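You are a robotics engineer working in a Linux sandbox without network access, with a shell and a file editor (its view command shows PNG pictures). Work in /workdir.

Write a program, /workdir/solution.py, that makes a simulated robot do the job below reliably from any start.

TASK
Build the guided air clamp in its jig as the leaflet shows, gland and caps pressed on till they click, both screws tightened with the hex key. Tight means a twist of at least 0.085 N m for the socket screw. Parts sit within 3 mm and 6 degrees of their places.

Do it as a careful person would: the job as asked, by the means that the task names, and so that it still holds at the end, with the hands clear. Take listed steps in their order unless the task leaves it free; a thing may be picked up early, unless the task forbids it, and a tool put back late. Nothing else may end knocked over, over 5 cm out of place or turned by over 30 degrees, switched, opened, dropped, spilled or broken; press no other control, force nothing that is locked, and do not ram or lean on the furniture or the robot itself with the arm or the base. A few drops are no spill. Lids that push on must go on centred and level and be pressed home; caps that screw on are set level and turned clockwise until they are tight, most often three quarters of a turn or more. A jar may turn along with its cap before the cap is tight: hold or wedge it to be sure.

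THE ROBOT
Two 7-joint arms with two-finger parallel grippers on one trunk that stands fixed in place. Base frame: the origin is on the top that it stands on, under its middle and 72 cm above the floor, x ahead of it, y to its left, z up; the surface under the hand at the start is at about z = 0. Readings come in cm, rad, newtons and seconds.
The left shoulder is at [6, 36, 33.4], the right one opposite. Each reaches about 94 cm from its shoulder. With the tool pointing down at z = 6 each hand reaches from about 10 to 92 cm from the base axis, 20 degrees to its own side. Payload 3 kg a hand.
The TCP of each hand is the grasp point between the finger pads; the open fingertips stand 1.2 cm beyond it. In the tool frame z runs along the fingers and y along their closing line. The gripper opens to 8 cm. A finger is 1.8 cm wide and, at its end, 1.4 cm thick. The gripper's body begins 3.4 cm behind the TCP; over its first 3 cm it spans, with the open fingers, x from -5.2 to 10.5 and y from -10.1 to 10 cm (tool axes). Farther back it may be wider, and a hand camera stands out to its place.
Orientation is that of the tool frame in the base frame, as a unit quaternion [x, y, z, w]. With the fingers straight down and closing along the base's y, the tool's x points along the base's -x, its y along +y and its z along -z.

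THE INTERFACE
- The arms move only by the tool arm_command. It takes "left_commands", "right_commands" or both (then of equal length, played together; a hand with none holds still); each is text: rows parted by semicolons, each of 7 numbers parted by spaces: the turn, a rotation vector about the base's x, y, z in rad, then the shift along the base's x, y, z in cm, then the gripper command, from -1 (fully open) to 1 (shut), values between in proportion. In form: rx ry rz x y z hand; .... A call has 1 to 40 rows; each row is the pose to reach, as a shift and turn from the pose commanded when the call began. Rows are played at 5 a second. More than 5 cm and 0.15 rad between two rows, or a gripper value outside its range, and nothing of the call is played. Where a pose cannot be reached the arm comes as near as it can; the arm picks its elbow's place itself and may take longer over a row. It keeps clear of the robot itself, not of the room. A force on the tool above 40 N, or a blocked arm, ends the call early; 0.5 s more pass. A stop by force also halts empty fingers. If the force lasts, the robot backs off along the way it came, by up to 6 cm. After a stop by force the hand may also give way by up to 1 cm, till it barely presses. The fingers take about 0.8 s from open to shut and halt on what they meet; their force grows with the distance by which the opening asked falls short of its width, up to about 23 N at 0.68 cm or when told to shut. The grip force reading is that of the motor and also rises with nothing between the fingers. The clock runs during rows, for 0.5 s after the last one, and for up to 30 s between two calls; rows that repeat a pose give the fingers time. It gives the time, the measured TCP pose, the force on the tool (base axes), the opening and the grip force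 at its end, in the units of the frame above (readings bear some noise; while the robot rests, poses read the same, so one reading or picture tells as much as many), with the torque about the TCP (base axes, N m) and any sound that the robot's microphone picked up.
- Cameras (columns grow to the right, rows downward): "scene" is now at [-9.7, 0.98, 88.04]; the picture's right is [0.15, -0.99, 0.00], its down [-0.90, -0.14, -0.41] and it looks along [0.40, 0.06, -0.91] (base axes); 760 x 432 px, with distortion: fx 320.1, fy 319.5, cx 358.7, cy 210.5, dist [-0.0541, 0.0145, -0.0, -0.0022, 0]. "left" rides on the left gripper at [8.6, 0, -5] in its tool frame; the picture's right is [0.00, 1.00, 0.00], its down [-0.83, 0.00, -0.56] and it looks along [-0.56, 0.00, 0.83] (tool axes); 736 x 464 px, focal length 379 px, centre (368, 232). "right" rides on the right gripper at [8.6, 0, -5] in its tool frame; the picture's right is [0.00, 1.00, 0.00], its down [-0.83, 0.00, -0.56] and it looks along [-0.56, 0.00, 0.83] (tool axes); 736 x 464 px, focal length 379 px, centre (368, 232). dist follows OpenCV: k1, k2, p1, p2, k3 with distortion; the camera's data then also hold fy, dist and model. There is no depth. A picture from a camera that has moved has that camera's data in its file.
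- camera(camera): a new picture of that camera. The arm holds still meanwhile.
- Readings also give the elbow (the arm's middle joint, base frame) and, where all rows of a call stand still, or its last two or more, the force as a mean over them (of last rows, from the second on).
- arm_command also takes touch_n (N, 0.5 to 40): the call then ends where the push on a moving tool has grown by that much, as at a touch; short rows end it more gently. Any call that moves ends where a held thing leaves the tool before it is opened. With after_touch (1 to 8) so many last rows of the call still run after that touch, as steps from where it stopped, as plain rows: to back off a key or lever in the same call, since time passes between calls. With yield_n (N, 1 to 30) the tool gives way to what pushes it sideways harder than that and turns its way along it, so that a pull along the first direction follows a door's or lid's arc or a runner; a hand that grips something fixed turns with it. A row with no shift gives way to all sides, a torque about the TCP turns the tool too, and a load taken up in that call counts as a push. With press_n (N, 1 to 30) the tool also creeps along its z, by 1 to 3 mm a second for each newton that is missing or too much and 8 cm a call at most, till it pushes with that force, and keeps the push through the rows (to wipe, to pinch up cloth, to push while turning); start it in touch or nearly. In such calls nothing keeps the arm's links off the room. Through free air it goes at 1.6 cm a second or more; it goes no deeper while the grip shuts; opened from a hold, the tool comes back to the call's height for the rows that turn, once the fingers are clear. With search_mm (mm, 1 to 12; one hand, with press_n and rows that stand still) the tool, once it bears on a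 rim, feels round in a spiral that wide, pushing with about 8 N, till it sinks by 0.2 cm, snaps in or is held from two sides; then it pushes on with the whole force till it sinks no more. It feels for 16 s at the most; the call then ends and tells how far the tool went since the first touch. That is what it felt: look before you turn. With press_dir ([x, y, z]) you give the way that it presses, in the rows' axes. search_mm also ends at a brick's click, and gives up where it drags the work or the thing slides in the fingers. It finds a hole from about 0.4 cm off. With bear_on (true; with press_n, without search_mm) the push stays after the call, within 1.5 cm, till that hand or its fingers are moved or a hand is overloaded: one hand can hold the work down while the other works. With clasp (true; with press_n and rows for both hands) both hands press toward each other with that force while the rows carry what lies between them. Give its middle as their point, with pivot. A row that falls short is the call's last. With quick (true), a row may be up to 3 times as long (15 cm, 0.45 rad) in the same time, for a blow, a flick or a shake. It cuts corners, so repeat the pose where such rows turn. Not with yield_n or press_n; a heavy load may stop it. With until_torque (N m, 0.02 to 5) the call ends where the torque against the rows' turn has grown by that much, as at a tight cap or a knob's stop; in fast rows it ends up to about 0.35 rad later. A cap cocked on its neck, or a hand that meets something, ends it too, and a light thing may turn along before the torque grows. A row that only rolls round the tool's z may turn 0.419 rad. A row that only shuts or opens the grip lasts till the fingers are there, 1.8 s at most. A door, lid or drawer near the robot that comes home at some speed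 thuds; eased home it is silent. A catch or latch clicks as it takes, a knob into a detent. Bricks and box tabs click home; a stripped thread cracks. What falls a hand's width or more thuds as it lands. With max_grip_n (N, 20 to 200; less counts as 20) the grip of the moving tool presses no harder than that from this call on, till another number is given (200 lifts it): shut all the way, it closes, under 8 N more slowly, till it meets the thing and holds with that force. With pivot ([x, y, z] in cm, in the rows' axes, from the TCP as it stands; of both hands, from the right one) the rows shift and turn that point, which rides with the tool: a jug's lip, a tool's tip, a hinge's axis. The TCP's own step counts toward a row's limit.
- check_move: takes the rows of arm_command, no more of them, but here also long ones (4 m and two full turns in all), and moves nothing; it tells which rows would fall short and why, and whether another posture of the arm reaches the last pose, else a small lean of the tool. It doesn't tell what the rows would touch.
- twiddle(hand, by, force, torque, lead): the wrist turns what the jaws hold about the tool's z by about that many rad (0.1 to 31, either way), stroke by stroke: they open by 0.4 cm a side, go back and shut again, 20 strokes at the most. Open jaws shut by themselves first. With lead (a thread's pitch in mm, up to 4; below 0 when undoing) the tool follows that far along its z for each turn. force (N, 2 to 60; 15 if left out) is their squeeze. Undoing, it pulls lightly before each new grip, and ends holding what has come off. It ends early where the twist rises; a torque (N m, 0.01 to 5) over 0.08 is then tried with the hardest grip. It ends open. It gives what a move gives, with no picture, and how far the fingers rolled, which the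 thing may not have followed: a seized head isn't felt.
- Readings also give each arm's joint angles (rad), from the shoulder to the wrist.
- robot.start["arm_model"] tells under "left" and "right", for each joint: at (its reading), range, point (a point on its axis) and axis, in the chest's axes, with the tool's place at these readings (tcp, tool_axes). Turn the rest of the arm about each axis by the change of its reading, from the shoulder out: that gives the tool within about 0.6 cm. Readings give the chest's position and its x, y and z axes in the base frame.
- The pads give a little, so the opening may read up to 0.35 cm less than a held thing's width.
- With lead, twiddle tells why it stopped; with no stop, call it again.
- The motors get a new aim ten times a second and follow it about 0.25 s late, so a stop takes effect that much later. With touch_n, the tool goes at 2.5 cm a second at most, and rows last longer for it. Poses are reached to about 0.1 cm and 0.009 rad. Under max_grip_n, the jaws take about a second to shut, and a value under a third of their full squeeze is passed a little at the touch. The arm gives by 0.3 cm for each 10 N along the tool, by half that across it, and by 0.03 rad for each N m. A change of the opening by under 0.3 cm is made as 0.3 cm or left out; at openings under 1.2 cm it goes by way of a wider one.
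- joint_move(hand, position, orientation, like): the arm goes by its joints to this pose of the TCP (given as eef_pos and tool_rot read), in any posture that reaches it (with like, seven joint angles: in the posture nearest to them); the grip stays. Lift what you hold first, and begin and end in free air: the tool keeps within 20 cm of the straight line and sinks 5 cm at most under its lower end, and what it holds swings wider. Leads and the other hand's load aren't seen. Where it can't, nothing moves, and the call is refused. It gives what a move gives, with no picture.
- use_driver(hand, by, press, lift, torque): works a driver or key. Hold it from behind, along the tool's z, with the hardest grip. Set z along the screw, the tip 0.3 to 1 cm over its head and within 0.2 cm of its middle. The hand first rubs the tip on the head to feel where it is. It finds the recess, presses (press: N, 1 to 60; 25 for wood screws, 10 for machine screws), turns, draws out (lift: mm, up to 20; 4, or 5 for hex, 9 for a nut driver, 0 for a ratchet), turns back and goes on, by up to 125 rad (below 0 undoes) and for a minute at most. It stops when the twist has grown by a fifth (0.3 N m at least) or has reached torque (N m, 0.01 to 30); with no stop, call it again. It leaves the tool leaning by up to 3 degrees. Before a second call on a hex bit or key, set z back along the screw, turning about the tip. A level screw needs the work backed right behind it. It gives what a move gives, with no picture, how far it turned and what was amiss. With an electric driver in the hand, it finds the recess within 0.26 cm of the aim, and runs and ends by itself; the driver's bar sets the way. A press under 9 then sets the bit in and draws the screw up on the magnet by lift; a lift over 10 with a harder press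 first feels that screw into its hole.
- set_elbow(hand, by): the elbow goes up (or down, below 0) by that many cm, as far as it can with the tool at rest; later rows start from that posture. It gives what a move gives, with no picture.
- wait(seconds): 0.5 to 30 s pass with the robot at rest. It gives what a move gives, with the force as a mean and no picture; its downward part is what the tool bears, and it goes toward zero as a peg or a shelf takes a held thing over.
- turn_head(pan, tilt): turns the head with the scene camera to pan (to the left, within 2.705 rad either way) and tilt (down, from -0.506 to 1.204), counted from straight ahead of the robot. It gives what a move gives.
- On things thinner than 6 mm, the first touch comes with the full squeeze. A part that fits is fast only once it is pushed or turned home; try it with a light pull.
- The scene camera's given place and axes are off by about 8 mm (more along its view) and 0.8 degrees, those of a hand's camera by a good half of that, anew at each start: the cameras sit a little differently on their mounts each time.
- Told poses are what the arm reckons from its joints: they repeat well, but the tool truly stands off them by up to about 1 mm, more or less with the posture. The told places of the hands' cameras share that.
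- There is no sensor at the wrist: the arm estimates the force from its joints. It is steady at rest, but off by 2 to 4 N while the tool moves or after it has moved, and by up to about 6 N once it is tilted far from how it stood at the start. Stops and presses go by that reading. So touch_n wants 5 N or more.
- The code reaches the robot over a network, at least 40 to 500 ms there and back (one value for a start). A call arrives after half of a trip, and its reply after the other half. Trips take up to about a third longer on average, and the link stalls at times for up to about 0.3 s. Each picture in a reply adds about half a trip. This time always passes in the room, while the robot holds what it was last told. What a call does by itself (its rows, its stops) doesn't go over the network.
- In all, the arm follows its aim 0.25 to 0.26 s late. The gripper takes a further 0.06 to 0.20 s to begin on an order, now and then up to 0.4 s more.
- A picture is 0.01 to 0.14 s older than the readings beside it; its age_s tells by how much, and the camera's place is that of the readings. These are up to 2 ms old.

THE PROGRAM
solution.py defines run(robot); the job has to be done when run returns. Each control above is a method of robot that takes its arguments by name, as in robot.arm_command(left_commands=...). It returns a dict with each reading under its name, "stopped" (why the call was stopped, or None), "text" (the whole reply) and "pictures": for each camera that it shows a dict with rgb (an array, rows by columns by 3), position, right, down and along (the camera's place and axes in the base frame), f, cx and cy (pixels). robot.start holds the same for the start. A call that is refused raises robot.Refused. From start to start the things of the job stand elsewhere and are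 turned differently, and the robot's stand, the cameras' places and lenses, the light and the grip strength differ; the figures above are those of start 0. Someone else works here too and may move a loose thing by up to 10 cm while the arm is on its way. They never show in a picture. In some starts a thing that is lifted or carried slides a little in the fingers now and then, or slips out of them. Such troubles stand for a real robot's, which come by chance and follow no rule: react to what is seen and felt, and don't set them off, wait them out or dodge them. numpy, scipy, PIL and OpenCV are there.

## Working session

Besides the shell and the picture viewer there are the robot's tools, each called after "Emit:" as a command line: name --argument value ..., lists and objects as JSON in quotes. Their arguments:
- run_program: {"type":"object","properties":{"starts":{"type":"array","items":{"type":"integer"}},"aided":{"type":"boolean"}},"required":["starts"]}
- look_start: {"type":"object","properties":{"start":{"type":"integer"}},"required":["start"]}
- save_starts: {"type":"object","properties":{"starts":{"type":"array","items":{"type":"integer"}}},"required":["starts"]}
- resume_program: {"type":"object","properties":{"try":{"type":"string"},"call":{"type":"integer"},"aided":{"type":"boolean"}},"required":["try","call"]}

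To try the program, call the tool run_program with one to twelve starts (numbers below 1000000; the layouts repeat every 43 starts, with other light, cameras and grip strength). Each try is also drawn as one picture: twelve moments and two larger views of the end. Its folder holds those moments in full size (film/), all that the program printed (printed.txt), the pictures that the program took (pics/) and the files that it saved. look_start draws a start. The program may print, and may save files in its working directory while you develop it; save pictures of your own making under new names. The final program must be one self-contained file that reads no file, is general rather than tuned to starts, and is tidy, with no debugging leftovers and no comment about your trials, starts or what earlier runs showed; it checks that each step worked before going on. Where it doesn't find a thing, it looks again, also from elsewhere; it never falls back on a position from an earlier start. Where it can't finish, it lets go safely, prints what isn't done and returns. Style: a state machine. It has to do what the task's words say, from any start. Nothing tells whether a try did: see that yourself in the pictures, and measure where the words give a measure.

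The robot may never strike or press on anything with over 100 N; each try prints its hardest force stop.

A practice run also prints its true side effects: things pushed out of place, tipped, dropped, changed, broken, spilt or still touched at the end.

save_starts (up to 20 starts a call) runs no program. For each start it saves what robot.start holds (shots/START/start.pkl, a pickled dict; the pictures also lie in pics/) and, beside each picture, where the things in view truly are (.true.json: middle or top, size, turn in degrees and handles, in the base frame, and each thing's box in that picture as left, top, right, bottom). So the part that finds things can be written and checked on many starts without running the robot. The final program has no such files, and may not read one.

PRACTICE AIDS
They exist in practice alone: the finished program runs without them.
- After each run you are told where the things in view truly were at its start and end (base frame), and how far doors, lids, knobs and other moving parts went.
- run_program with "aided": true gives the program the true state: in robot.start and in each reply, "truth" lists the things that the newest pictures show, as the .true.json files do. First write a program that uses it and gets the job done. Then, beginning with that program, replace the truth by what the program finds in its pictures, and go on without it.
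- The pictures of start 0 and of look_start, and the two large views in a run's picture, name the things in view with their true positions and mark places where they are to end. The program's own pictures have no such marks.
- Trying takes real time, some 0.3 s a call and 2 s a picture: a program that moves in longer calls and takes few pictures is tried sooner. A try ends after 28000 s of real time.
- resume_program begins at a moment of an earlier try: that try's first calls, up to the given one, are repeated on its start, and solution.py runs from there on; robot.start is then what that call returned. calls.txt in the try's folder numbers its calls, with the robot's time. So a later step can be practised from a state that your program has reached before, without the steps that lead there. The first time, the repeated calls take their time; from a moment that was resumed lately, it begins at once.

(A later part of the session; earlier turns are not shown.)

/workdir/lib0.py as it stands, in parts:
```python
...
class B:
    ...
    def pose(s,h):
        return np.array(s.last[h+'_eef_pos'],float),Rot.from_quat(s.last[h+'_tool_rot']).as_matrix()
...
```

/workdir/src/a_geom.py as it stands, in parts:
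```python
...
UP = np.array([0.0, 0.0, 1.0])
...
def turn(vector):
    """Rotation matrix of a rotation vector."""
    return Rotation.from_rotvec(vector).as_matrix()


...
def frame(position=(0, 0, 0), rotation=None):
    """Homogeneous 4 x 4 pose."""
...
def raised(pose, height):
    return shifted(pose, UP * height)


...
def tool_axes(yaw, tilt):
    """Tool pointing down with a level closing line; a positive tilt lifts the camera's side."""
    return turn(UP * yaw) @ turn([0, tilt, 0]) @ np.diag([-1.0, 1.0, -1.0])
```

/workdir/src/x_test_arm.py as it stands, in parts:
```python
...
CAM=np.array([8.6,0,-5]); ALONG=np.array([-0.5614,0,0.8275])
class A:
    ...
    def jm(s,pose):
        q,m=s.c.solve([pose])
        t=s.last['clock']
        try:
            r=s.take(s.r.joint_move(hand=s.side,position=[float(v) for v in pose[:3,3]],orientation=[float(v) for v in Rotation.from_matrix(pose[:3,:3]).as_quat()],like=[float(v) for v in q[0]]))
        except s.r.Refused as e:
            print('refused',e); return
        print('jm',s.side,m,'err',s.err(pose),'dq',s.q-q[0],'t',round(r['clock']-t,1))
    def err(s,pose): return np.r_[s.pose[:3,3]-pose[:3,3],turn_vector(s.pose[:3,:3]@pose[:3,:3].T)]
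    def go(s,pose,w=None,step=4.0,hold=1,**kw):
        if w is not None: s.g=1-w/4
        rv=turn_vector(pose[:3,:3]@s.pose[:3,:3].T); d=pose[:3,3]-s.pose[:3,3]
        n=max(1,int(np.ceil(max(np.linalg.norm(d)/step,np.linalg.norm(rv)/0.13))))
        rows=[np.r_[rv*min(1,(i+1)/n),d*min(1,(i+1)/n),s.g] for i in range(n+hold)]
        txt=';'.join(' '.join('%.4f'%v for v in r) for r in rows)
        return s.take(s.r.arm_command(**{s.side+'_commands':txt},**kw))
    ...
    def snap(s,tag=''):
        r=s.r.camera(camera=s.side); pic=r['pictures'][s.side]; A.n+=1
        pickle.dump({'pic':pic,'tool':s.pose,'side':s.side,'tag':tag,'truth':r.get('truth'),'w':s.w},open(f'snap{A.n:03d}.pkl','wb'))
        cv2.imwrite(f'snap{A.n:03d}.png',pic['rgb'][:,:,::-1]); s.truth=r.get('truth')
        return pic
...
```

View /workdir/v/a.png

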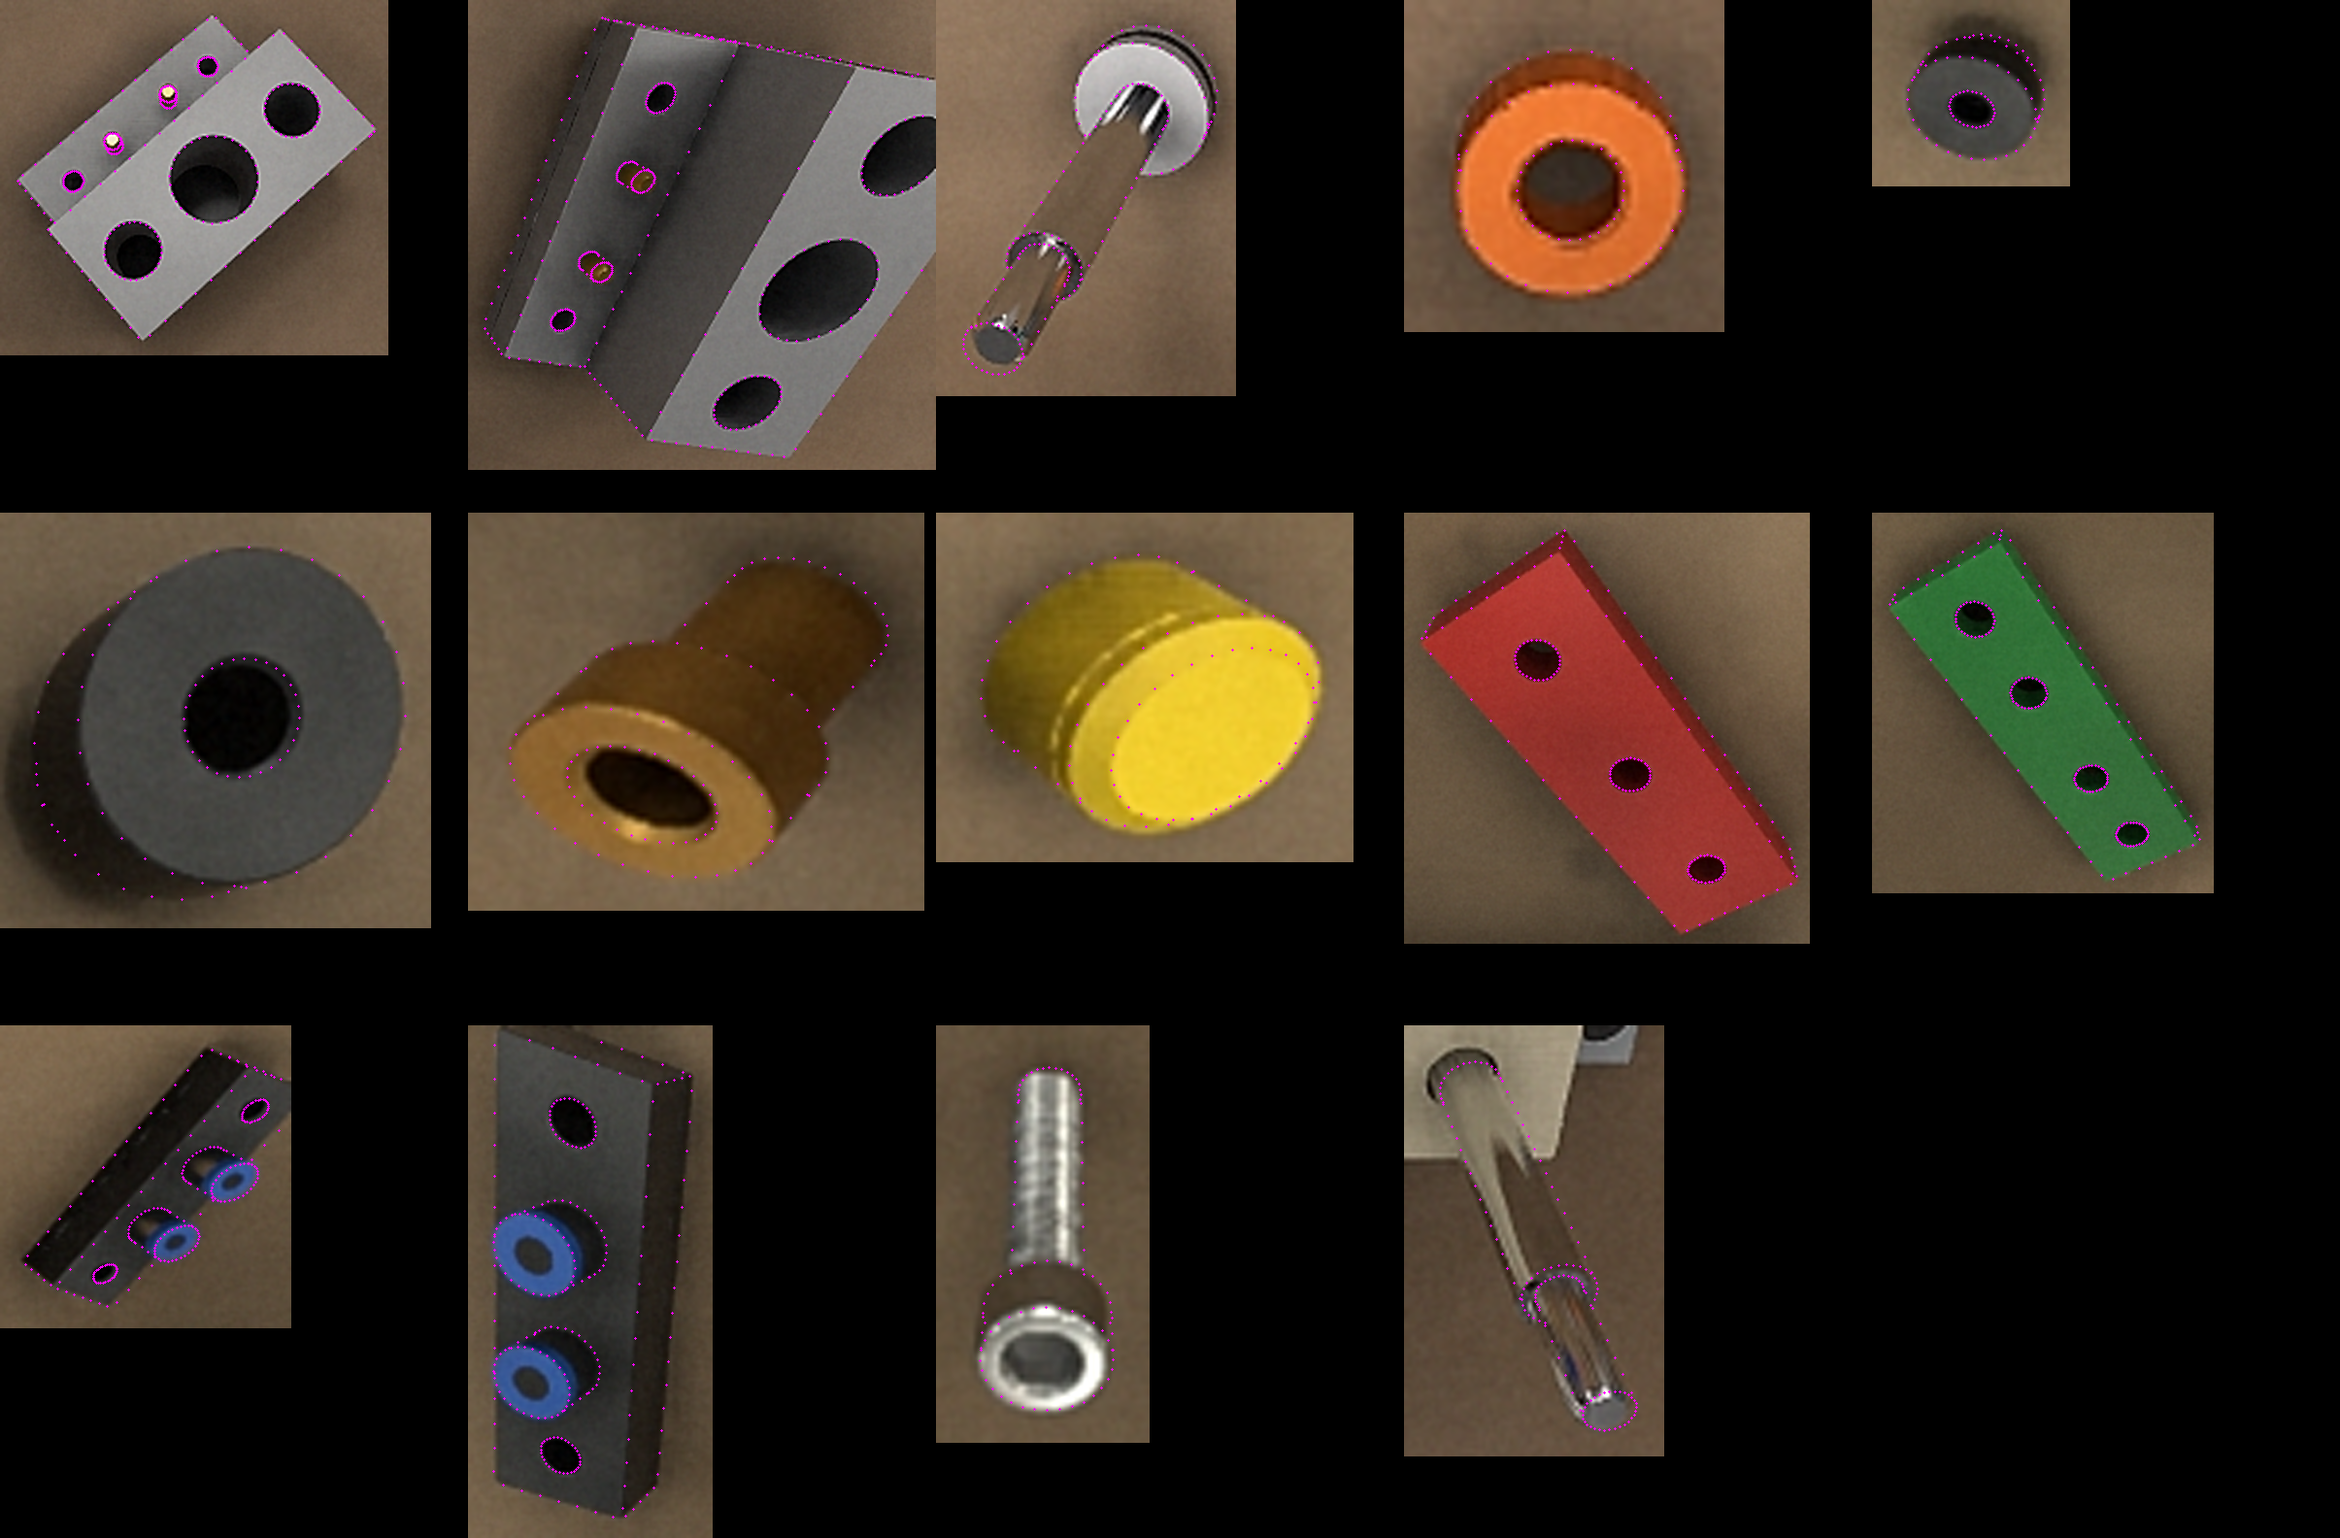

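```bash
cd /workdir; cat src/a_geom.py src/e_kin.py src/x_test_arm.py > solution.py; cat >> solution.py <<'E'
def run(robot):
    L,R=A(robot,'left'),A(robot,'right')
    rods=[t['centre'] for t in robot.start['truth'] if t['name']=='guide rod']
    J=np.array([rods[0][0]-10,max(r[1] for r in rods)-25.5,2])
    d=np.radians
    def cam(x,y,z,yaw,tilt):
        Rm=tool_axes(yaw,tilt); return frame(np.array([x,y,z])-Rm@CAM,Rm)
    def prk(a):
        sg=1 if a.side=='left' else -1
        a.jm(frame((6,sg*84,45),tool_axes(sg*1.57,0)))
    for a in (L,R): a.go(frame(np.r_[a.pose[:2,3],38],a.pose[:3,:3]))
    prk(R)
    for a,sg in ((L,1),(R,-1)):
        for x,y,yaw,tilt in ((44,14,0,30),(44,50,0,30),(24,54,40,38),(18,12,-40,30)):
            a.jm(cam(x,sg*y,42,d(sg*yaw),d(tilt))); a.snap('survey')
        az=np.arctan2(J[1]-sg*36,J[0]-6)
        for yaw,tilt,off in ((0,35,(0,7)),(0,5,(0,-6)),(60,35,(-3,-7)),(-70,30,(3,6)),(-150,35,(0,-5)),(-150,5,(0,6))):
            y=az+sg*d(yaw); Rm=tool_axes(y,d(tilt))
            aim=J+turn(UP*y)@np.r_[off,0]
            al=Rm@ALONG; cz=18.5+(Rm@CAM)[2]
            c=aim+al*(cz-aim[2])/al[2]
            a.jm(cam(*c,y,d(tilt))); a.snap('cal')
        a.go(raised(a.pose,14))
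        prk(a)
E
sed -i "s/^        print('jm'/        if m[0]<0.1: print('jm'/" solution.py
```

```text
(no output)
```

Emit:
run_program --starts '[0,3,8,9,13,16,17,25,35,36,40,41]' --aided true

```text
start 0: the program ran to its end; ended at 79 s after 47 calls; force stops 0; side effects: none; picture: runs/010_start0/film.png
truly, at the start (base frame, cm): cylinder body middle [36.3, 27.3, 3.0], turned -110.0 degrees; piston middle [24.3, 21.7, 5.2], turned -67.0 degrees; bumper ring middle [32.4, 8.2, 0.5], turned -1.0 degrees; guide bush middle [36.1, 42.3, 1.3], turned -168.0 degrees; guide rod middle [44.0, 25.5, 5.6], turned -90.0 degrees; guide bush middle [32.0, 18.4, 1.3], turned -167.0 degrees; guide rod middle [44.0, 19.5, 5.6], turned -90.0 degrees; push plate middle [20.2, 5.0, 0.6], turned -160.0 degrees; seal plate middle [16.3, -7.5, 0.4], turned -116.0 degrees; port block middle [29.6, -22.3, 1.5], turned -106.0 degrees; rod gland middle [21.4, 29.3, 0.9], turned 80.0 degrees; lock cap middle [34.9, -39.4, 0.8], turned -73.0 degrees; lock cap middle [13.5, -21.5, 0.8], turned 127.0 degrees; lock cap middle [27.5, -29.8, 0.8], turned 160.0 degrees; leaflet middle [61.9, 5.5, 13.3], turned -87.0 degrees; tee handle hex key middle [44.0, -27.0, 7.5], turned -90.0 degrees
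truly, at the end (base frame, cm): cylinder body middle [36.3, 27.3, 3.0], turned -110.0 degrees; piston middle [24.3, 21.7, 5.2], turned -67.0 degrees; bumper ring middle [32.4, 8.2, 0.5], turned -1.0 degrees; guide bush middle [36.1, 42.3, 1.3], turned -168.0 degrees; guide rod middle [44.0, 25.5, 5.6], turned -90.0 degrees; guide bush middle [32.0, 18.4, 1.3], turned -167.0 degrees; guide rod middle [44.0, 19.5, 5.6], turned -90.0 degrees; push plate middle [20.2, 5.0, 0.6], turned -160.0 degrees; seal plate middle [16.3, -7.5, 0.4], turned -116.0 degrees; port block middle [29.6, -22.3, 1.5], turned -106.0 degrees; rod gland middle [21.4, 29.3, 0.9], turned 80.0 degrees; lock cap middle [34.9, -39.4, 0.8], turned -73.0 degrees; lock cap middle [13.5, -21.5, 0.8], turned 127.0 degrees; lock cap middle [27.5, -29.8, 0.8], turned 160.0 degrees; socket screw middle [33.3, 12.7, 1.9], turned 156.0 degrees; socket screw middle [36.6, 8.2, 1.9], turned 146.0 degrees

start 3: the program ran to its end; ended at 75 s after 47 calls; force stops 0; side effects: none; picture: runs/010_start3/film.png
truly, at the start (base frame, cm): cylinder body middle [25.2, 27.3, 3.0], turned 74.0 degrees; piston middle [22.5, 35.6, 5.2], turned -83.0 degrees; bumper ring middle [24.8, 13.1, 0.5], turned 130.0 degrees; guide bush middle [31.4, -2.2, 1.3], turned -174.0 degrees; guide rod middle [44.0, 35.5, 5.6], turned -90.0 degrees; guide bush middle [24.8, -10.8, 1.3], turned -71.0 degrees; guide rod middle [44.0, 29.5, 5.6], turned -90.0 degrees; push plate middle [20.1, -17.6, 0.6], turned -37.0 degrees; seal plate middle [35.7, -16.0, 0.4], turned 89.0 degrees; port block middle [27.7, -30.2, 1.5], turned -85.0 degrees; rod gland middle [37.0, 38.4, 0.9], turned 90.0 degrees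; lock cap middle [25.7, 7.2, 0.8], turned -84.0 degrees; lock cap middle [39.7, -24.2, 0.8], turned -76.0 degrees; lock cap middle [48.4, -9.2, 0.8], turned -153.0 degrees; socket screw middle [37.1, -2.6, 1.9], turned 169.0 degrees; socket screw middle [24.4, -0.3, 1.9], turned 112.0 degrees
truly, at the end (base frame, cm): cylinder body middle [25.2, 27.3, 3.0], turned 74.0 degrees; piston middle [22.5, 35.6, 5.2], turned -83.0 degrees; bumper ring middle [24.8, 13.1, 0.5], turned 130.0 degrees; guide bush middle [31.4, -2.2, 1.3], turned -174.0 degrees; guide rod middle [44.0, 35.5, 5.6], turned -90.0 degrees; guide bush middle [24.8, -10.8, 1.3], turned -71.0 degrees; guide rod middle [44.0, 29.5, 5.6], turned -90.0 degrees; push plate middle [20.1, -17.6, 0.6], turned -37.0 degrees; seal plate middle [35.7, -16.0, 0.4], turned 89.0 degrees; port block middle [27.7, -30.2, 1.5], turned -85.0 degrees; rod gland middle [37.0, 38.4, 0.9], turned 90.0 degrees; lock cap middle [25.7, 7.2, 0.8], turned -84.0 degrees; lock cap middle [39.7, -24.2, 0.8], turned -76.0 degrees; lock cap middle [48.4, -9.2, 0.8], turned -153.0 degrees; socket screw middle [37.1, -2.6, 1.9], turned 169.0 degrees; socket screw middle [24.4, -0.3, 1.9], turned 112.0 degrees
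jm left [-1.] err [-0.035  0.011 -0.03  -0.002  0.002 -0.003] dq [-0.474 -0.042  0.531 -0.107 -0.37  -0.227  0.513] t 3.3

start 8: the program ran to its end; ended at 74 s after 47 calls; force stops 0; side effects: none; picture: runs/010_start8/film.png
truly, at the start (base frame, cm): cylinder body middle [18.3, 11.8, 3.0], turned -83.0 degrees; piston middle [27.4, 36.6, 5.2], turned -77.0 degrees; bumper ring middle [34.6, 35.1, 0.5], turned -164.0 degrees; guide bush middle [44.6, 7.4, 1.3], turned -69.0 degrees; guide rod middle [44.0, 35.5, 5.6], turned -90.0 degrees; guide bush middle [54.7, 28.0, 1.3], turned -102.0 degrees; guide rod middle [44.0, 29.5, 5.6], turned -90.0 degrees; push plate middle [27.4, -17.7, 0.6], turned -147.0 degrees; seal plate middle [17.9, -3.4, 0.4], turned -68.0 degrees; port block middle [31.7, -0.2, 1.5], turned 25.0 degrees; lock cap middle [33.8, 18.2, 0.8], turned -27.0 degrees; lock cap middle [38.9, 20.9, 0.8], turned 30.0 degrees; lock cap middle [40.6, 14.2, 0.8], turned -102.0 degrees; socket screw middle [53.1, 0.5, 1.9], turned -136.0 degrees; leaflet middle [68.5, 9.4, 13.3], turned -90.0 degrees; tee handle hex key middle [44.0, -17.0, 7.5], turned -90.0 degrees
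truly, at the end (base frame, cm): cylinder body middle [18.3, 11.8, 3.0], turned -83.0 degrees; piston middle [27.4, 36.6, 5.2], turned -77.0 degrees; bumper ring middle [34.6, 35.1, 0.5], turned -164.0 degrees; guide bush middle [44.6, 7.4, 1.3], turned -69.0 degrees; guide rod middle [44.0, 35.5, 5.6], turned -90.0 degrees; guide bush middle [54.7, 28.0, 1.3], turned -102.0 degrees; guide rod middle [44.0, 29.5, 5.6], turned -90.0 degrees; push plate middle [27.4, -17.7, 0.6], turned -147.0 degrees; seal plate middle [17.9, -3.4, 0.4], turned -68.0 degrees; port block middle [31.7, -0.2, 1.5], turned 25.0 degrees; rod gland middle [22.1, 40.8, 0.9], turned 99.0 degrees; lock cap middle [33.8, 18.2, 0.8], turned -27.0 degrees; lock cap middle [38.9, 20.9, 0.8], turned 30.0 degrees; lock cap middle [40.6, 14.2, 0.8], turned -102.0 degrees; socket screw middle [29.3, 17.3, 1.9], turned -142.0 degrees
jm left [-1.] err [-0.025  0.021 -0.01  -0.002 -0.004  0.002] dq [-0.474 -0.043  0.532 -0.105 -0.364 -0.224  0.514] t 3.1

start 9: the program ran to its end; ended at 76 s after 47 calls; force stops 0; side effects: none; picture: runs/010_start9/film.png
truly, at the start (base frame, cm): cylinder body middle [17.9, 21.8, 3.0], turned -61.0 degrees; piston middle [22.2, 33.2, 5.2], turned -67.0 degrees; bumper ring middle [32.4, 23.1, 0.5], turned 151.0 degrees; guide bush middle [43.2, 44.7, 1.3], turned 113.0 degrees; guide rod middle [44.0, 35.5, 5.6], turned -90.0 degrees; guide bush middle [53.8, 41.8, 1.3], turned 155.0 degrees; guide rod middle [44.0, 29.5, 5.6], turned -90.0 degrees; push plate middle [30.9, -33.4, 0.6], turned 121.0 degrees; seal plate middle [49.4, -0.9, 0.4], turned 98.0 degrees; port block middle [15.7, 1.0, 1.5], turned 138.0 degrees; rod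 gland middle [36.0, 48.7, 0.9], turned 114.0 degrees; lock cap middle [26.9, 19.2, 0.8], turned -166.0 degrees; lock cap middle [27.1, -13.5, 0.8], turned 178.0 degrees; lock cap middle [27.8, -18.4, 0.8], turned -14.0 degrees; socket screw middle [42.9, -24.6, 1.9], turned 10.0 degrees; socket screw middle [45.2, 20.2, 2.0], turned 112.0 degrees
truly, at the end (base frame, cm): cylinder body middle [17.9, 21.8, 3.0], turned -61.0 degrees; piston middle [22.2, 33.2, 5.2], turned -67.0 degrees; bumper ring middle [32.4, 23.1, 0.5], turned 151.0 degrees; guide bush middle [43.2, 44.7, 1.3], turned 113.0 degrees; guide rod middle [44.0, 35.5, 5.6], turned -90.0 degrees; guide bush middle [53.8, 41.8, 1.3], turned 155.0 degrees; guide rod middle [44.0, 29.5, 5.6], turned -90.0 degrees; push plate middle [30.9, -33.4, 0.6], turned 121.0 degrees; seal plate middle [49.4, -0.9, 0.4], turned 98.0 degrees; port block middle [15.7, 1.0, 1.5], turned 138.0 degrees; rod gland middle [36.0, 48.7, 0.9], turned 114.0 degrees; lock cap middle [26.9, 19.2, 0.8], turned -166.0 degrees; lock cap middle [27.1, -13.5, 0.8], turned 178.0 degrees; lock cap middle [27.8, -18.4, 0.8], turned -14.0 degrees; socket screw middle [42.9, -24.6, 1.9], turned 10.0 degrees; socket screw middle [45.2, 20.2, 2.0], turned 112.0 degrees
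jm left [-1.] err [-0.005 -0.019 -0.07   0.003  0.001  0.001] dq [-0.489 -0.045  0.545 -0.103 -0.352 -0.233  0.495] t 3.2

start 13: the program ran to its end; ended at 73 s after 47 calls; force stops 0; side effects: none; picture: runs/010_start13/film.png
truly, at the start (base frame, cm): cylinder body middle [12.4, -3.1, 3.0], turned -58.0 degrees; piston middle [12.0, 17.7, 5.2], turned -59.0 degrees; bumper ring middle [32.7, 22.8, 0.5], turned -174.0 degrees; guide bush middle [27.6, 31.7, 1.3], turned 64.0 degrees; guide rod middle [39.0, 20.5, 5.6], turned -90.0 degrees; guide bush middle [26.4, 13.9, 1.3], turned 131.0 degrees; guide rod middle [39.0, 14.5, 5.6], turned -90.0 degrees; push plate middle [44.4, -19.2, 0.6], turned 68.0 degrees; seal plate middle [8.4, -20.0, 0.4], turned -125.0 degrees; port block middle [30.7, -34.4, 1.5], turned 84.0 degrees; rod gland middle [36.5, -7.5, 0.9], turned -24.0 degrees; lock cap middle [20.7, -1.0, 0.8], turned -12.0 degrees; lock cap middle [32.1, -16.2, 0.8], turned 150.0 degrees; lock cap middle [45.3, -9.1, 0.8], turned 2.0 degrees; tee handle hex key middle [39.0, -32.0, 7.5], turned -90.0 degrees; leaflet middle [62.8, 1.5, 13.3], turned -87.0 degrees
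truly, at the end (base frame, cm): cylinder body middle [12.4, -3.1, 3.0], turned -58.0 degrees; piston middle [12.0, 17.7, 5.2], turned -59.0 degrees; bumper ring middle [32.7, 22.8, 0.5], turned -174.0 degrees; guide bush middle [27.6, 31.7, 1.3], turned 64.0 degrees; guide rod middle [39.0, 20.5, 5.6], turned -90.0 degrees; guide bush middle [26.4, 13.9, 1.3], turned 131.0 degrees; guide rod middle [39.0, 14.5, 5.6], turned -90.0 degrees; push plate middle [44.4, -19.2, 0.6], turned 68.0 degrees; seal plate middle [8.4, -20.0, 0.4], turned -125.0 degrees; port block middle [30.7, -34.4, 1.5], turned 84.0 degrees; rod gland middle [36.5, -7.5, 0.9], turned -24.0 degrees; lock cap middle [20.7, -1.0, 0.8], turned -12.0 degrees; lock cap middle [32.1, -16.2, 0.8], turned 150.0 degrees; lock cap middle [45.3, -9.1, 0.8], turned 2.0 degrees; socket screw middle [17.1, -42.1, 1.9], turned 152.0 degrees; socket screw middle [16.1, -23.5, 1.9], turned -138.0 degrees

start 16: the program ran to its end; ended at 71 s after 47 calls; force stops 0; side effects: none; picture: runs/010_start16/film.png
truly, at the start (base frame, cm): cylinder body middle [13.8, 13.3, 3.0], turned 178.0 degrees; piston middle [33.5, 1.6, 5.2], turned -66.0 degrees; bumper ring middle [27.6, -6.5, 0.5], turned 81.0 degrees; guide bush middle [48.4, -14.7, 1.3], turned 6.0 degrees; guide rod middle [44.0, 15.5, 5.6], turned -90.0 degrees; guide bush middle [49.8, 13.1, 1.3], turned -102.0 degrees; guide rod middle [44.0, 9.5, 5.6], turned -90.0 degrees; push plate middle [34.6, -31.5, 0.6], turned 35.0 degrees; seal plate middle [13.1, -8.0, 0.4], turned 157.0 degrees; port block middle [31.8, -22.5, 1.5], turned -9.0 degrees; rod gland middle [42.4, -10.8, 0.9], turned -124.0 degrees; lock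 cap middle [23.4, 0.5, 0.8], turned -42.0 degrees; lock cap middle [39.2, -2.1, 0.8], turned 42.0 degrees; lock cap middle [20.1, -8.5, 0.8], turned -70.0 degrees; socket screw middle [28.8, -17.4, 1.9], turned 37.0 degrees; tee handle hex key middle [44.0, -37.0, 7.5], turned -90.0 degrees
truly, at the end (base frame, cm): cylinder body middle [13.8, 13.3, 3.0], turned 178.0 degrees; piston middle [33.5, 1.6, 5.2], turned -66.0 degrees; bumper ring middle [27.6, -6.5, 0.5], turned 81.0 degrees; guide bush middle [48.4, -14.7, 1.3], turned 6.0 degrees; guide rod middle [44.0, 15.5, 5.6], turned -90.0 degrees; guide bush middle [49.8, 13.1, 1.3], turned -102.0 degrees; guide rod middle [44.0, 9.5, 5.6], turned -90.0 degrees; push plate middle [34.6, -31.5, 0.6], turned 35.0 degrees; seal plate middle [13.1, -8.0, 0.4], turned 157.0 degrees; port block middle [31.8, -22.5, 1.5], turned -9.0 degrees; rod gland middle [42.4, -10.8, 0.9], turned -124.0 degrees; lock cap middle [23.4, 0.5, 0.8], turned -42.0 degrees; lock cap middle [39.2, -2.1, 0.8], turned 42.0 degrees; lock cap middle [20.1, -8.5, 0.8], turned -70.0 degrees; socket screw middle [28.8, -17.4, 1.9], turned 37.0 degrees; socket screw middle [47.1, -1.7, 1.9], turned 91.0 degrees

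start 17: the program ran to its end; ended at 75 s after 47 calls; force stops 0; side effects: none; picture: runs/010_start17/film.png
truly, at the start (base frame, cm): cylinder body middle [26.5, 42.5, 3.0], turned 120.0 degrees; piston middle [30.6, 22.0, 5.2], turned -91.0 degrees; bumper ring middle [25.9, 16.5, 0.5], turned 105.0 degrees; guide bush middle [42.0, -13.2, 1.3], turned 15.0 degrees; guide rod middle [34.0, 30.5, 5.6], turned -90.0 degrees; guide bush middle [41.1, 12.1, 1.3], turned -1.0 degrees; guide rod middle [34.0, 24.5, 5.6], turned -90.0 degrees; push plate middle [22.1, -31.4, 0.6], turned -48.0 degrees; seal plate middle [18.2, -15.7, 0.4], turned -147.0 degrees; port block middle [8.5, -3.0, 1.5], turned -111.0 degrees; lock cap middle [17.5, 11.0, 0.8], turned 69.0 degrees; lock cap middle [43.1, 4.4, 0.8], turned 116.0 degrees; lock cap middle [10.9, 7.7, 0.8], turned 106.0 degrees; leaflet middle [56.7, 10.1, 13.3], turned -92.0 degrees; tee handle hex key middle [34.0, -22.0, 7.5], turned -90.0 degrees
truly, at the end (base frame, cm): cylinder body middle [26.5, 42.5, 3.0], turned 120.0 degrees; piston middle [30.6, 22.0, 5.2], turned -91.0 degrees; bumper ring middle [25.9, 16.5, 0.5], turned 105.0 degrees; guide bush middle [42.0, -13.2, 1.3], turned 15.0 degrees; guide rod middle [34.0, 30.5, 5.6], turned -90.0 degrees; guide bush middle [41.1, 12.1, 1.3], turned -1.0 degrees; guide rod middle [34.0, 24.5, 5.6], turned -90.0 degrees; push plate middle [22.1, -31.4, 0.6], turned -48.0 degrees; seal plate middle [18.2, -15.7, 0.4], turned -147.0 degrees; port block middle [8.5, -3.0, 1.5], turned -111.0 degrees; lock cap middle [17.5, 11.0, 0.8], turned 69.0 degrees; lock cap middle [43.1, 4.4, 0.8], turned 116.0 degrees; lock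 cap middle [10.9, 7.7, 0.8], turned 106.0 degrees; socket screw middle [28.0, -8.3, 1.9], turned 110.0 degrees; socket screw middle [24.9, -5.5, 1.9], turned 62.0 degrees
jm left [-1.] err [-0.06   0.067 -0.01   0.002 -0.006  0.   ] dq [-0.651  0.08   0.737 -0.005 -0.495 -0.39   0.706] t 3.1

start 25: the program ran to its end; ended at 81 s after 47 calls; force stops 0; side effects: none; picture: runs/010_start25/film.png
truly, at the start (base frame, cm): cylinder body middle [13.6, 0.1, 3.0], turned -87.0 degrees; piston middle [24.2, -0.2, 5.2], turned -67.0 degrees; bumper ring middle [21.1, -11.2, 0.5], turned 52.0 degrees; guide bush middle [10.4, -15.5, 1.3], turned -164.0 degrees; guide rod middle [44.0, 5.5, 5.6], turned -90.0 degrees; guide bush middle [31.1, -7.7, 1.3], turned 118.0 degrees; guide rod middle [44.0, -0.5, 5.6], turned -90.0 degrees; push plate middle [47.4, -59.7, 0.6], turned -119.0 degrees; seal plate middle [51.4, -30.0, 0.4], turned 105.0 degrees; port block middle [24.2, -20.2, 1.5], turned 39.0 degrees; rod gland middle [32.2, 15.8, 0.9], turned -180.0 degrees; lock cap middle [25.3, -26.5, 0.8], turned -106.0 degrees; lock cap middle [49.9, -19.8, 0.8], turned 92.0 degrees; socket screw middle [52.4, -39.8, 1.9], turned 40.0 degrees; tee handle hex key middle [44.0, -47.0, 7.5], turned -90.0 degrees; leaflet middle [67.1, -25.9, 13.3], turned -88.0 degrees
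truly, at the end (base frame, cm): cylinder body middle [13.6, 0.1, 3.0], turned -87.0 degrees; piston middle [24.2, -0.2, 5.2], turned -67.0 degrees; bumper ring middle [21.1, -11.2, 0.5], turned 52.0 degrees; guide bush middle [10.4, -15.5, 1.3], turned -164.0 degrees; guide rod middle [44.0, 5.5, 5.6], turned -90.0 degrees; guide bush middle [31.1, -7.7, 1.3], turned 118.0 degrees; guide rod middle [44.0, -0.5, 5.6], turned -90.0 degrees; push plate middle [47.4, -59.7, 0.6], turned -119.0 degrees; seal plate middle [51.4, -30.0, 0.4], turned 105.0 degrees; port block middle [24.2, -20.2, 1.5], turned 39.0 degrees; rod gland middle [32.2, 15.8, 0.9], turned -180.0 degrees; lock cap middle [25.3, -26.5, 0.8], turned -106.0 degrees; lock cap middle [49.9, -19.8, 0.8], turned 92.0 degrees; lock cap middle [21.7, -37.4, 0.8], turned 6.0 degrees; socket screw middle [39.5, 1.8, 1.9], turned -92.0 degrees
refused it found no way there; nothing moved
refused it found no way there; nothing moved
jm right [0.04] err [-0.04  -0.002  0.05   0.002  0.     0.001] dq [-0.006 -0.005  0.007  0.001  0.006 -0.001 -0.007] t 3.0
jm right [-1.] err [ 0.021  0.05   0.05   0.003 -0.003  0.003] dq [-1.197 -0.27   1.225 -0.232 -0.848 -0.813  1.146] t 3.6
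jm right [0.078] err [ 0.027  0.009 -0.04   0.    -0.005 -0.002] dq [ 0.04  -0.001 -0.05   0.001 -0.042 -0.005  0.031] t 5.1

start 35: the program ran to its end; ended at 72 s after 47 calls; force stops 0; side effects: none; picture: runs/010_start35/film.png
truly, at the start (base frame, cm): cylinder body middle [28.5, 44.3, 3.0], turned -4.0 degrees; bumper ring middle [30.0, 67.1, 0.5], turned -95.0 degrees; guide bush middle [26.1, 61.7, 1.3], turned -146.0 degrees; guide rod middle [44.0, 55.5, 5.6], turned -90.0 degrees; guide bush middle [37.6, 18.7, 1.3], turned -125.0 degrees; guide rod middle [44.0, 49.5, 5.6], turned -90.0 degrees; push plate middle [14.2, 20.0, 0.6], turned 67.0 degrees; seal plate middle [24.3, 12.3, 0.4], turned 19.0 degrees; port block middle [46.9, -6.4, 1.5], turned 167.0 degrees; rod gland middle [18.2, 29.5, 0.9], turned 41.0 degrees; lock cap middle [18.0, -1.9, 0.8], turned 69.0 degrees; lock cap middle [27.3, 32.0, 0.8], turned 76.0 degrees; socket screw middle [44.5, 26.7, 1.9], turned 74.0 degrees; socket screw middle [14.8, 2.5, 1.9], turned -124.0 degrees; tee handle hex key middle [44.0, 3.0, 7.5], turned -90.0 degrees; leaflet middle [64.8, 42.0, 13.3], turned -81.0 degrees
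truly, at the end (base frame, cm): cylinder body middle [28.5, 44.3, 3.0], turned -4.0 degrees; piston middle [15.4, 50.3, 5.2], turned -113.0 degrees; guide rod middle [44.0, 55.5, 5.6], turned -90.0 degrees; guide bush middle [37.6, 18.7, 1.3], turned -125.0 degrees; guide rod middle [44.0, 49.5, 5.6], turned -90.0 degrees; push plate middle [14.2, 20.0, 0.6], turned 67.0 degrees; seal plate middle [24.3, 12.3, 0.4], turned 19.0 degrees; port block middle [46.9, -6.4, 1.5], turned 167.0 degrees; rod gland middle [18.2, 29.5, 0.9], turned 41.0 degrees; lock cap middle [18.0, -1.9, 0.8], turned 69.0 degrees; lock cap middle [27.3, 32.0, 0.8], turned 76.0 degrees; lock cap middle [19.5, 38.7, 0.8], turned 6.0 degrees; socket screw middle [44.5, 26.7, 1.9], turned 74.0 degrees; socket screw middle [14.8, 2.5, 1.9], turned -124.0 degrees; tall spacer middle [10.0, -99.5, 3.5], turned -90.0 degrees
jm left [-1.] err [ 0.022  0.042  0.02  -0.003  0.004  0.001] dq [-0.752 -0.302  0.977 -0.005  0.86   0.32  -0.611] t 2.6
refused it found no way there; nothing moved
refused it found no way there; nothing moved
refused it found no way there; nothing moved
refused it found no way there; nothing moved

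start 36: the program ran to its end; ended at 79 s after 47 calls; force stops 0; side effects: none; picture: runs/010_start36/film.png
truly, at the start (base frame, cm): cylinder body middle [24.4, 28.7, 3.0], turned 65.0 degrees; piston middle [27.8, 18.6, 5.2], turned -83.0 degrees; bumper ring middle [20.7, -9.0, 0.5], turned 55.0 degrees; guide bush middle [29.5, 6.0, 1.3], turned -176.0 degrees; guide rod middle [44.0, 15.5, 5.6], turned -90.0 degrees; guide bush middle [35.3, 8.6, 1.3], turned -36.0 degrees; guide rod middle [44.0, 9.5, 5.6], turned -90.0 degrees; push plate middle [33.1, -39.8, 0.6], turned 115.0 degrees; seal plate middle [38.7, -23.4, 0.4], turned 107.0 degrees; port block middle [17.7, -20.7, 1.5], turned 131.0 degrees; rod gland middle [43.7, 27.8, 0.9], turned -60.0 degrees; lock cap middle [40.5, -7.7, 0.8], turned 50.0 degrees; lock cap middle [26.6, -16.5, 0.8], turned -117.0 degrees; tee handle hex key middle [44.0, -37.0, 7.5], turned -90.0 degrees; leaflet middle [63.4, -17.7, 13.3], turned -91.0 degrees
truly, at the end (base frame, cm): cylinder body middle [24.4, 28.7, 3.0], turned 65.0 degrees; piston middle [27.8, 18.6, 5.2], turned -83.0 degrees; bumper ring middle [20.7, -9.0, 0.5], turned 55.0 degrees; guide bush middle [29.5, 6.0, 1.3], turned -176.0 degrees; guide rod middle [44.0, 15.5, 5.6], turned -90.0 degrees; guide bush middle [35.3, 8.6, 1.3], turned -36.0 degrees; guide rod middle [44.0, 9.5, 5.6], turned -90.0 degrees; push plate middle [33.1, -39.8, 0.6], turned 115.0 degrees; seal plate middle [38.7, -23.4, 0.4], turned 107.0 degrees; port block middle [17.7, -20.7, 1.5], turned 131.0 degrees; rod gland middle [43.7, 27.8, 0.9], turned -60.0 degrees; lock cap middle [40.5, -7.7, 0.8], turned 50.0 degrees; lock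 cap middle [26.6, -16.5, 0.8], turned -117.0 degrees; lock cap middle [40.3, -12.5, 0.8], turned 141.0 degrees; socket screw middle [28.4, -8.6, 1.9], turned -23.0 degrees; socket screw middle [33.6, -24.6, 1.9], turned 149.0 degrees

start 40: the program ran to its end; ended at 74 s after 47 calls; force stops 0; side effects: none; picture: runs/010_start40/film.png
truly, at the start (base frame, cm): cylinder body middle [29.3, 28.1, 3.0], turned -129.0 degrees; piston middle [27.2, 39.5, 5.2], turned -67.0 degrees; bumper ring middle [26.8, 12.0, 0.5], turned -54.0 degrees; guide bush middle [39.2, 48.8, 1.3], turned 176.0 degrees; guide rod middle [44.0, 40.5, 5.6], turned -90.0 degrees; guide bush middle [48.7, 8.9, 1.3], turned 167.0 degrees; guide rod middle [44.0, 34.5, 5.6], turned -90.0 degrees; push plate middle [29.4, -11.6, 0.6], turned -169.0 degrees; seal plate middle [10.4, 0.9, 0.4], turned -55.0 degrees; port block middle [28.2, -24.2, 1.5], turned 65.0 degrees; rod gland middle [38.4, 38.6, 0.9], turned -84.0 degrees; lock cap middle [41.0, -5.8, 0.8], turned -79.0 degrees; lock cap middle [34.8, -22.7, 0.8], turned 59.0 degrees; lock cap middle [39.1, 4.1, 0.8], turned 175.0 degrees; tee handle hex key middle [44.0, -12.0, 7.5], turned -90.0 degrees; leaflet middle [67.5, 17.8, 13.3], turned -88.0 degrees
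truly, at the end (base frame, cm): cylinder body middle [29.3, 28.1, 3.0], turned -129.0 degrees; piston middle [27.2, 39.5, 5.2], turned -67.0 degrees; bumper ring middle [26.8, 12.0, 0.5], turned -54.0 degrees; guide bush middle [39.2, 48.8, 1.3], turned 176.0 degrees; guide rod middle [44.0, 40.5, 5.6], turned -90.0 degrees; guide bush middle [48.7, 8.9, 1.3], turned 167.0 degrees; guide rod middle [44.0, 34.5, 5.6], turned -90.0 degrees; push plate middle [29.4, -11.6, 0.6], turned -169.0 degrees; seal plate middle [10.4, 0.9, 0.4], turned -55.0 degrees; port block middle [28.2, -24.2, 1.5], turned 65.0 degrees; rod gland middle [38.4, 38.6, 0.9], turned -84.0 degrees; lock cap middle [41.0, -5.8, 0.8], turned -79.0 degrees; lock cap middle [34.8, -22.7, 0.8], turned 59.0 degrees; lock cap middle [39.1, 4.1, 0.8], turned 175.0 degrees; socket screw middle [9.7, 8.9, 1.9], turned 28.0 degrees; socket screw middle [19.9, 10.8, 1.9], turned -1.0 degrees
refused it found no way there; nothing moved

start 41: the program ran to its end; ended at 93 s after 47 calls; force stops 0; side effects: none; picture: runs/010_start41/film.png
truly, at the start (base frame, cm): cylinder body middle [12.1, 16.8, 3.0], turned 78.0 degrees; piston middle [17.9, 24.9, 5.2], turned -64.0 degrees; guide bush middle [33.6, 9.3, 2.1], turned 64.0 degrees; guide rod middle [44.0, 35.5, 5.6], turned -90.0 degrees; guide bush middle [39.7, -6.1, 1.3], turned 82.0 degrees; guide rod middle [44.0, 29.5, 5.6], turned -90.0 degrees; push plate middle [51.0, 8.5, 0.6], turned -124.0 degrees; seal plate middle [13.2, -8.9, 0.4], turned -126.0 degrees; port block middle [25.8, -6.9, 1.5], turned 4.0 degrees; rod gland middle [28.5, 36.4, 0.9], turned -118.0 degrees; lock cap middle [32.4, 30.8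, 0.8], turned -89.0 degrees; lock cap middle [35.0, -13.0, 0.8], turned 64.0 degrees; lock cap middle [21.2, 1.8, 0.8], turned 119.0 degrees; tee handle hex key middle [44.0, -17.0, 7.5], turned -90.0 degrees; leaflet middle [66.2, 13.5, 13.3], turned -90.0 degrees
truly, at the end (base frame, cm): cylinder body middle [12.1, 16.8, 3.0], turned 78.0 degrees; piston middle [17.9, 24.9, 5.2], turned -64.0 degrees; bumper ring middle [18.9, 42.0, 0.5], turned 79.0 degrees; guide bush middle [33.6, 9.3, 2.1], turned 64.0 degrees; guide rod middle [44.0, 35.5, 5.6], turned -90.0 degrees; guide bush middle [39.7, -6.1, 1.3], turned 82.0 degrees; guide rod middle [44.0, 29.5, 5.6], turned -90.0 degrees; push plate middle [51.0, 8.5, 0.6], turned -124.0 degrees; seal plate middle [13.2, -8.9, 0.4], turned -126.0 degrees; port block middle [25.8, -6.9, 1.5], turned 4.0 degrees; rod gland middle [28.5, 36.4, 0.9], turned -118.0 degrees; lock cap middle [32.4, 30.8, 0.8], turned -89.0 degrees; lock cap middle [35.0, -13.0, 0.8], turned 64.0 degrees; lock cap middle [21.2, 1.8, 0.8], turned 119.0 degrees; socket screw middle [23.8, -18.4, 1.9], turned -115.0 degrees; socket screw middle [15.1, -18.5, 1.9], turned -141.0 degrees
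jm left [-1.] err [-0.005  0.061 -0.03   0.001 -0.005 -0.002] dq [-0.471 -0.042  0.527 -0.103 -0.372 -0.223  0.512] t 4.0
```

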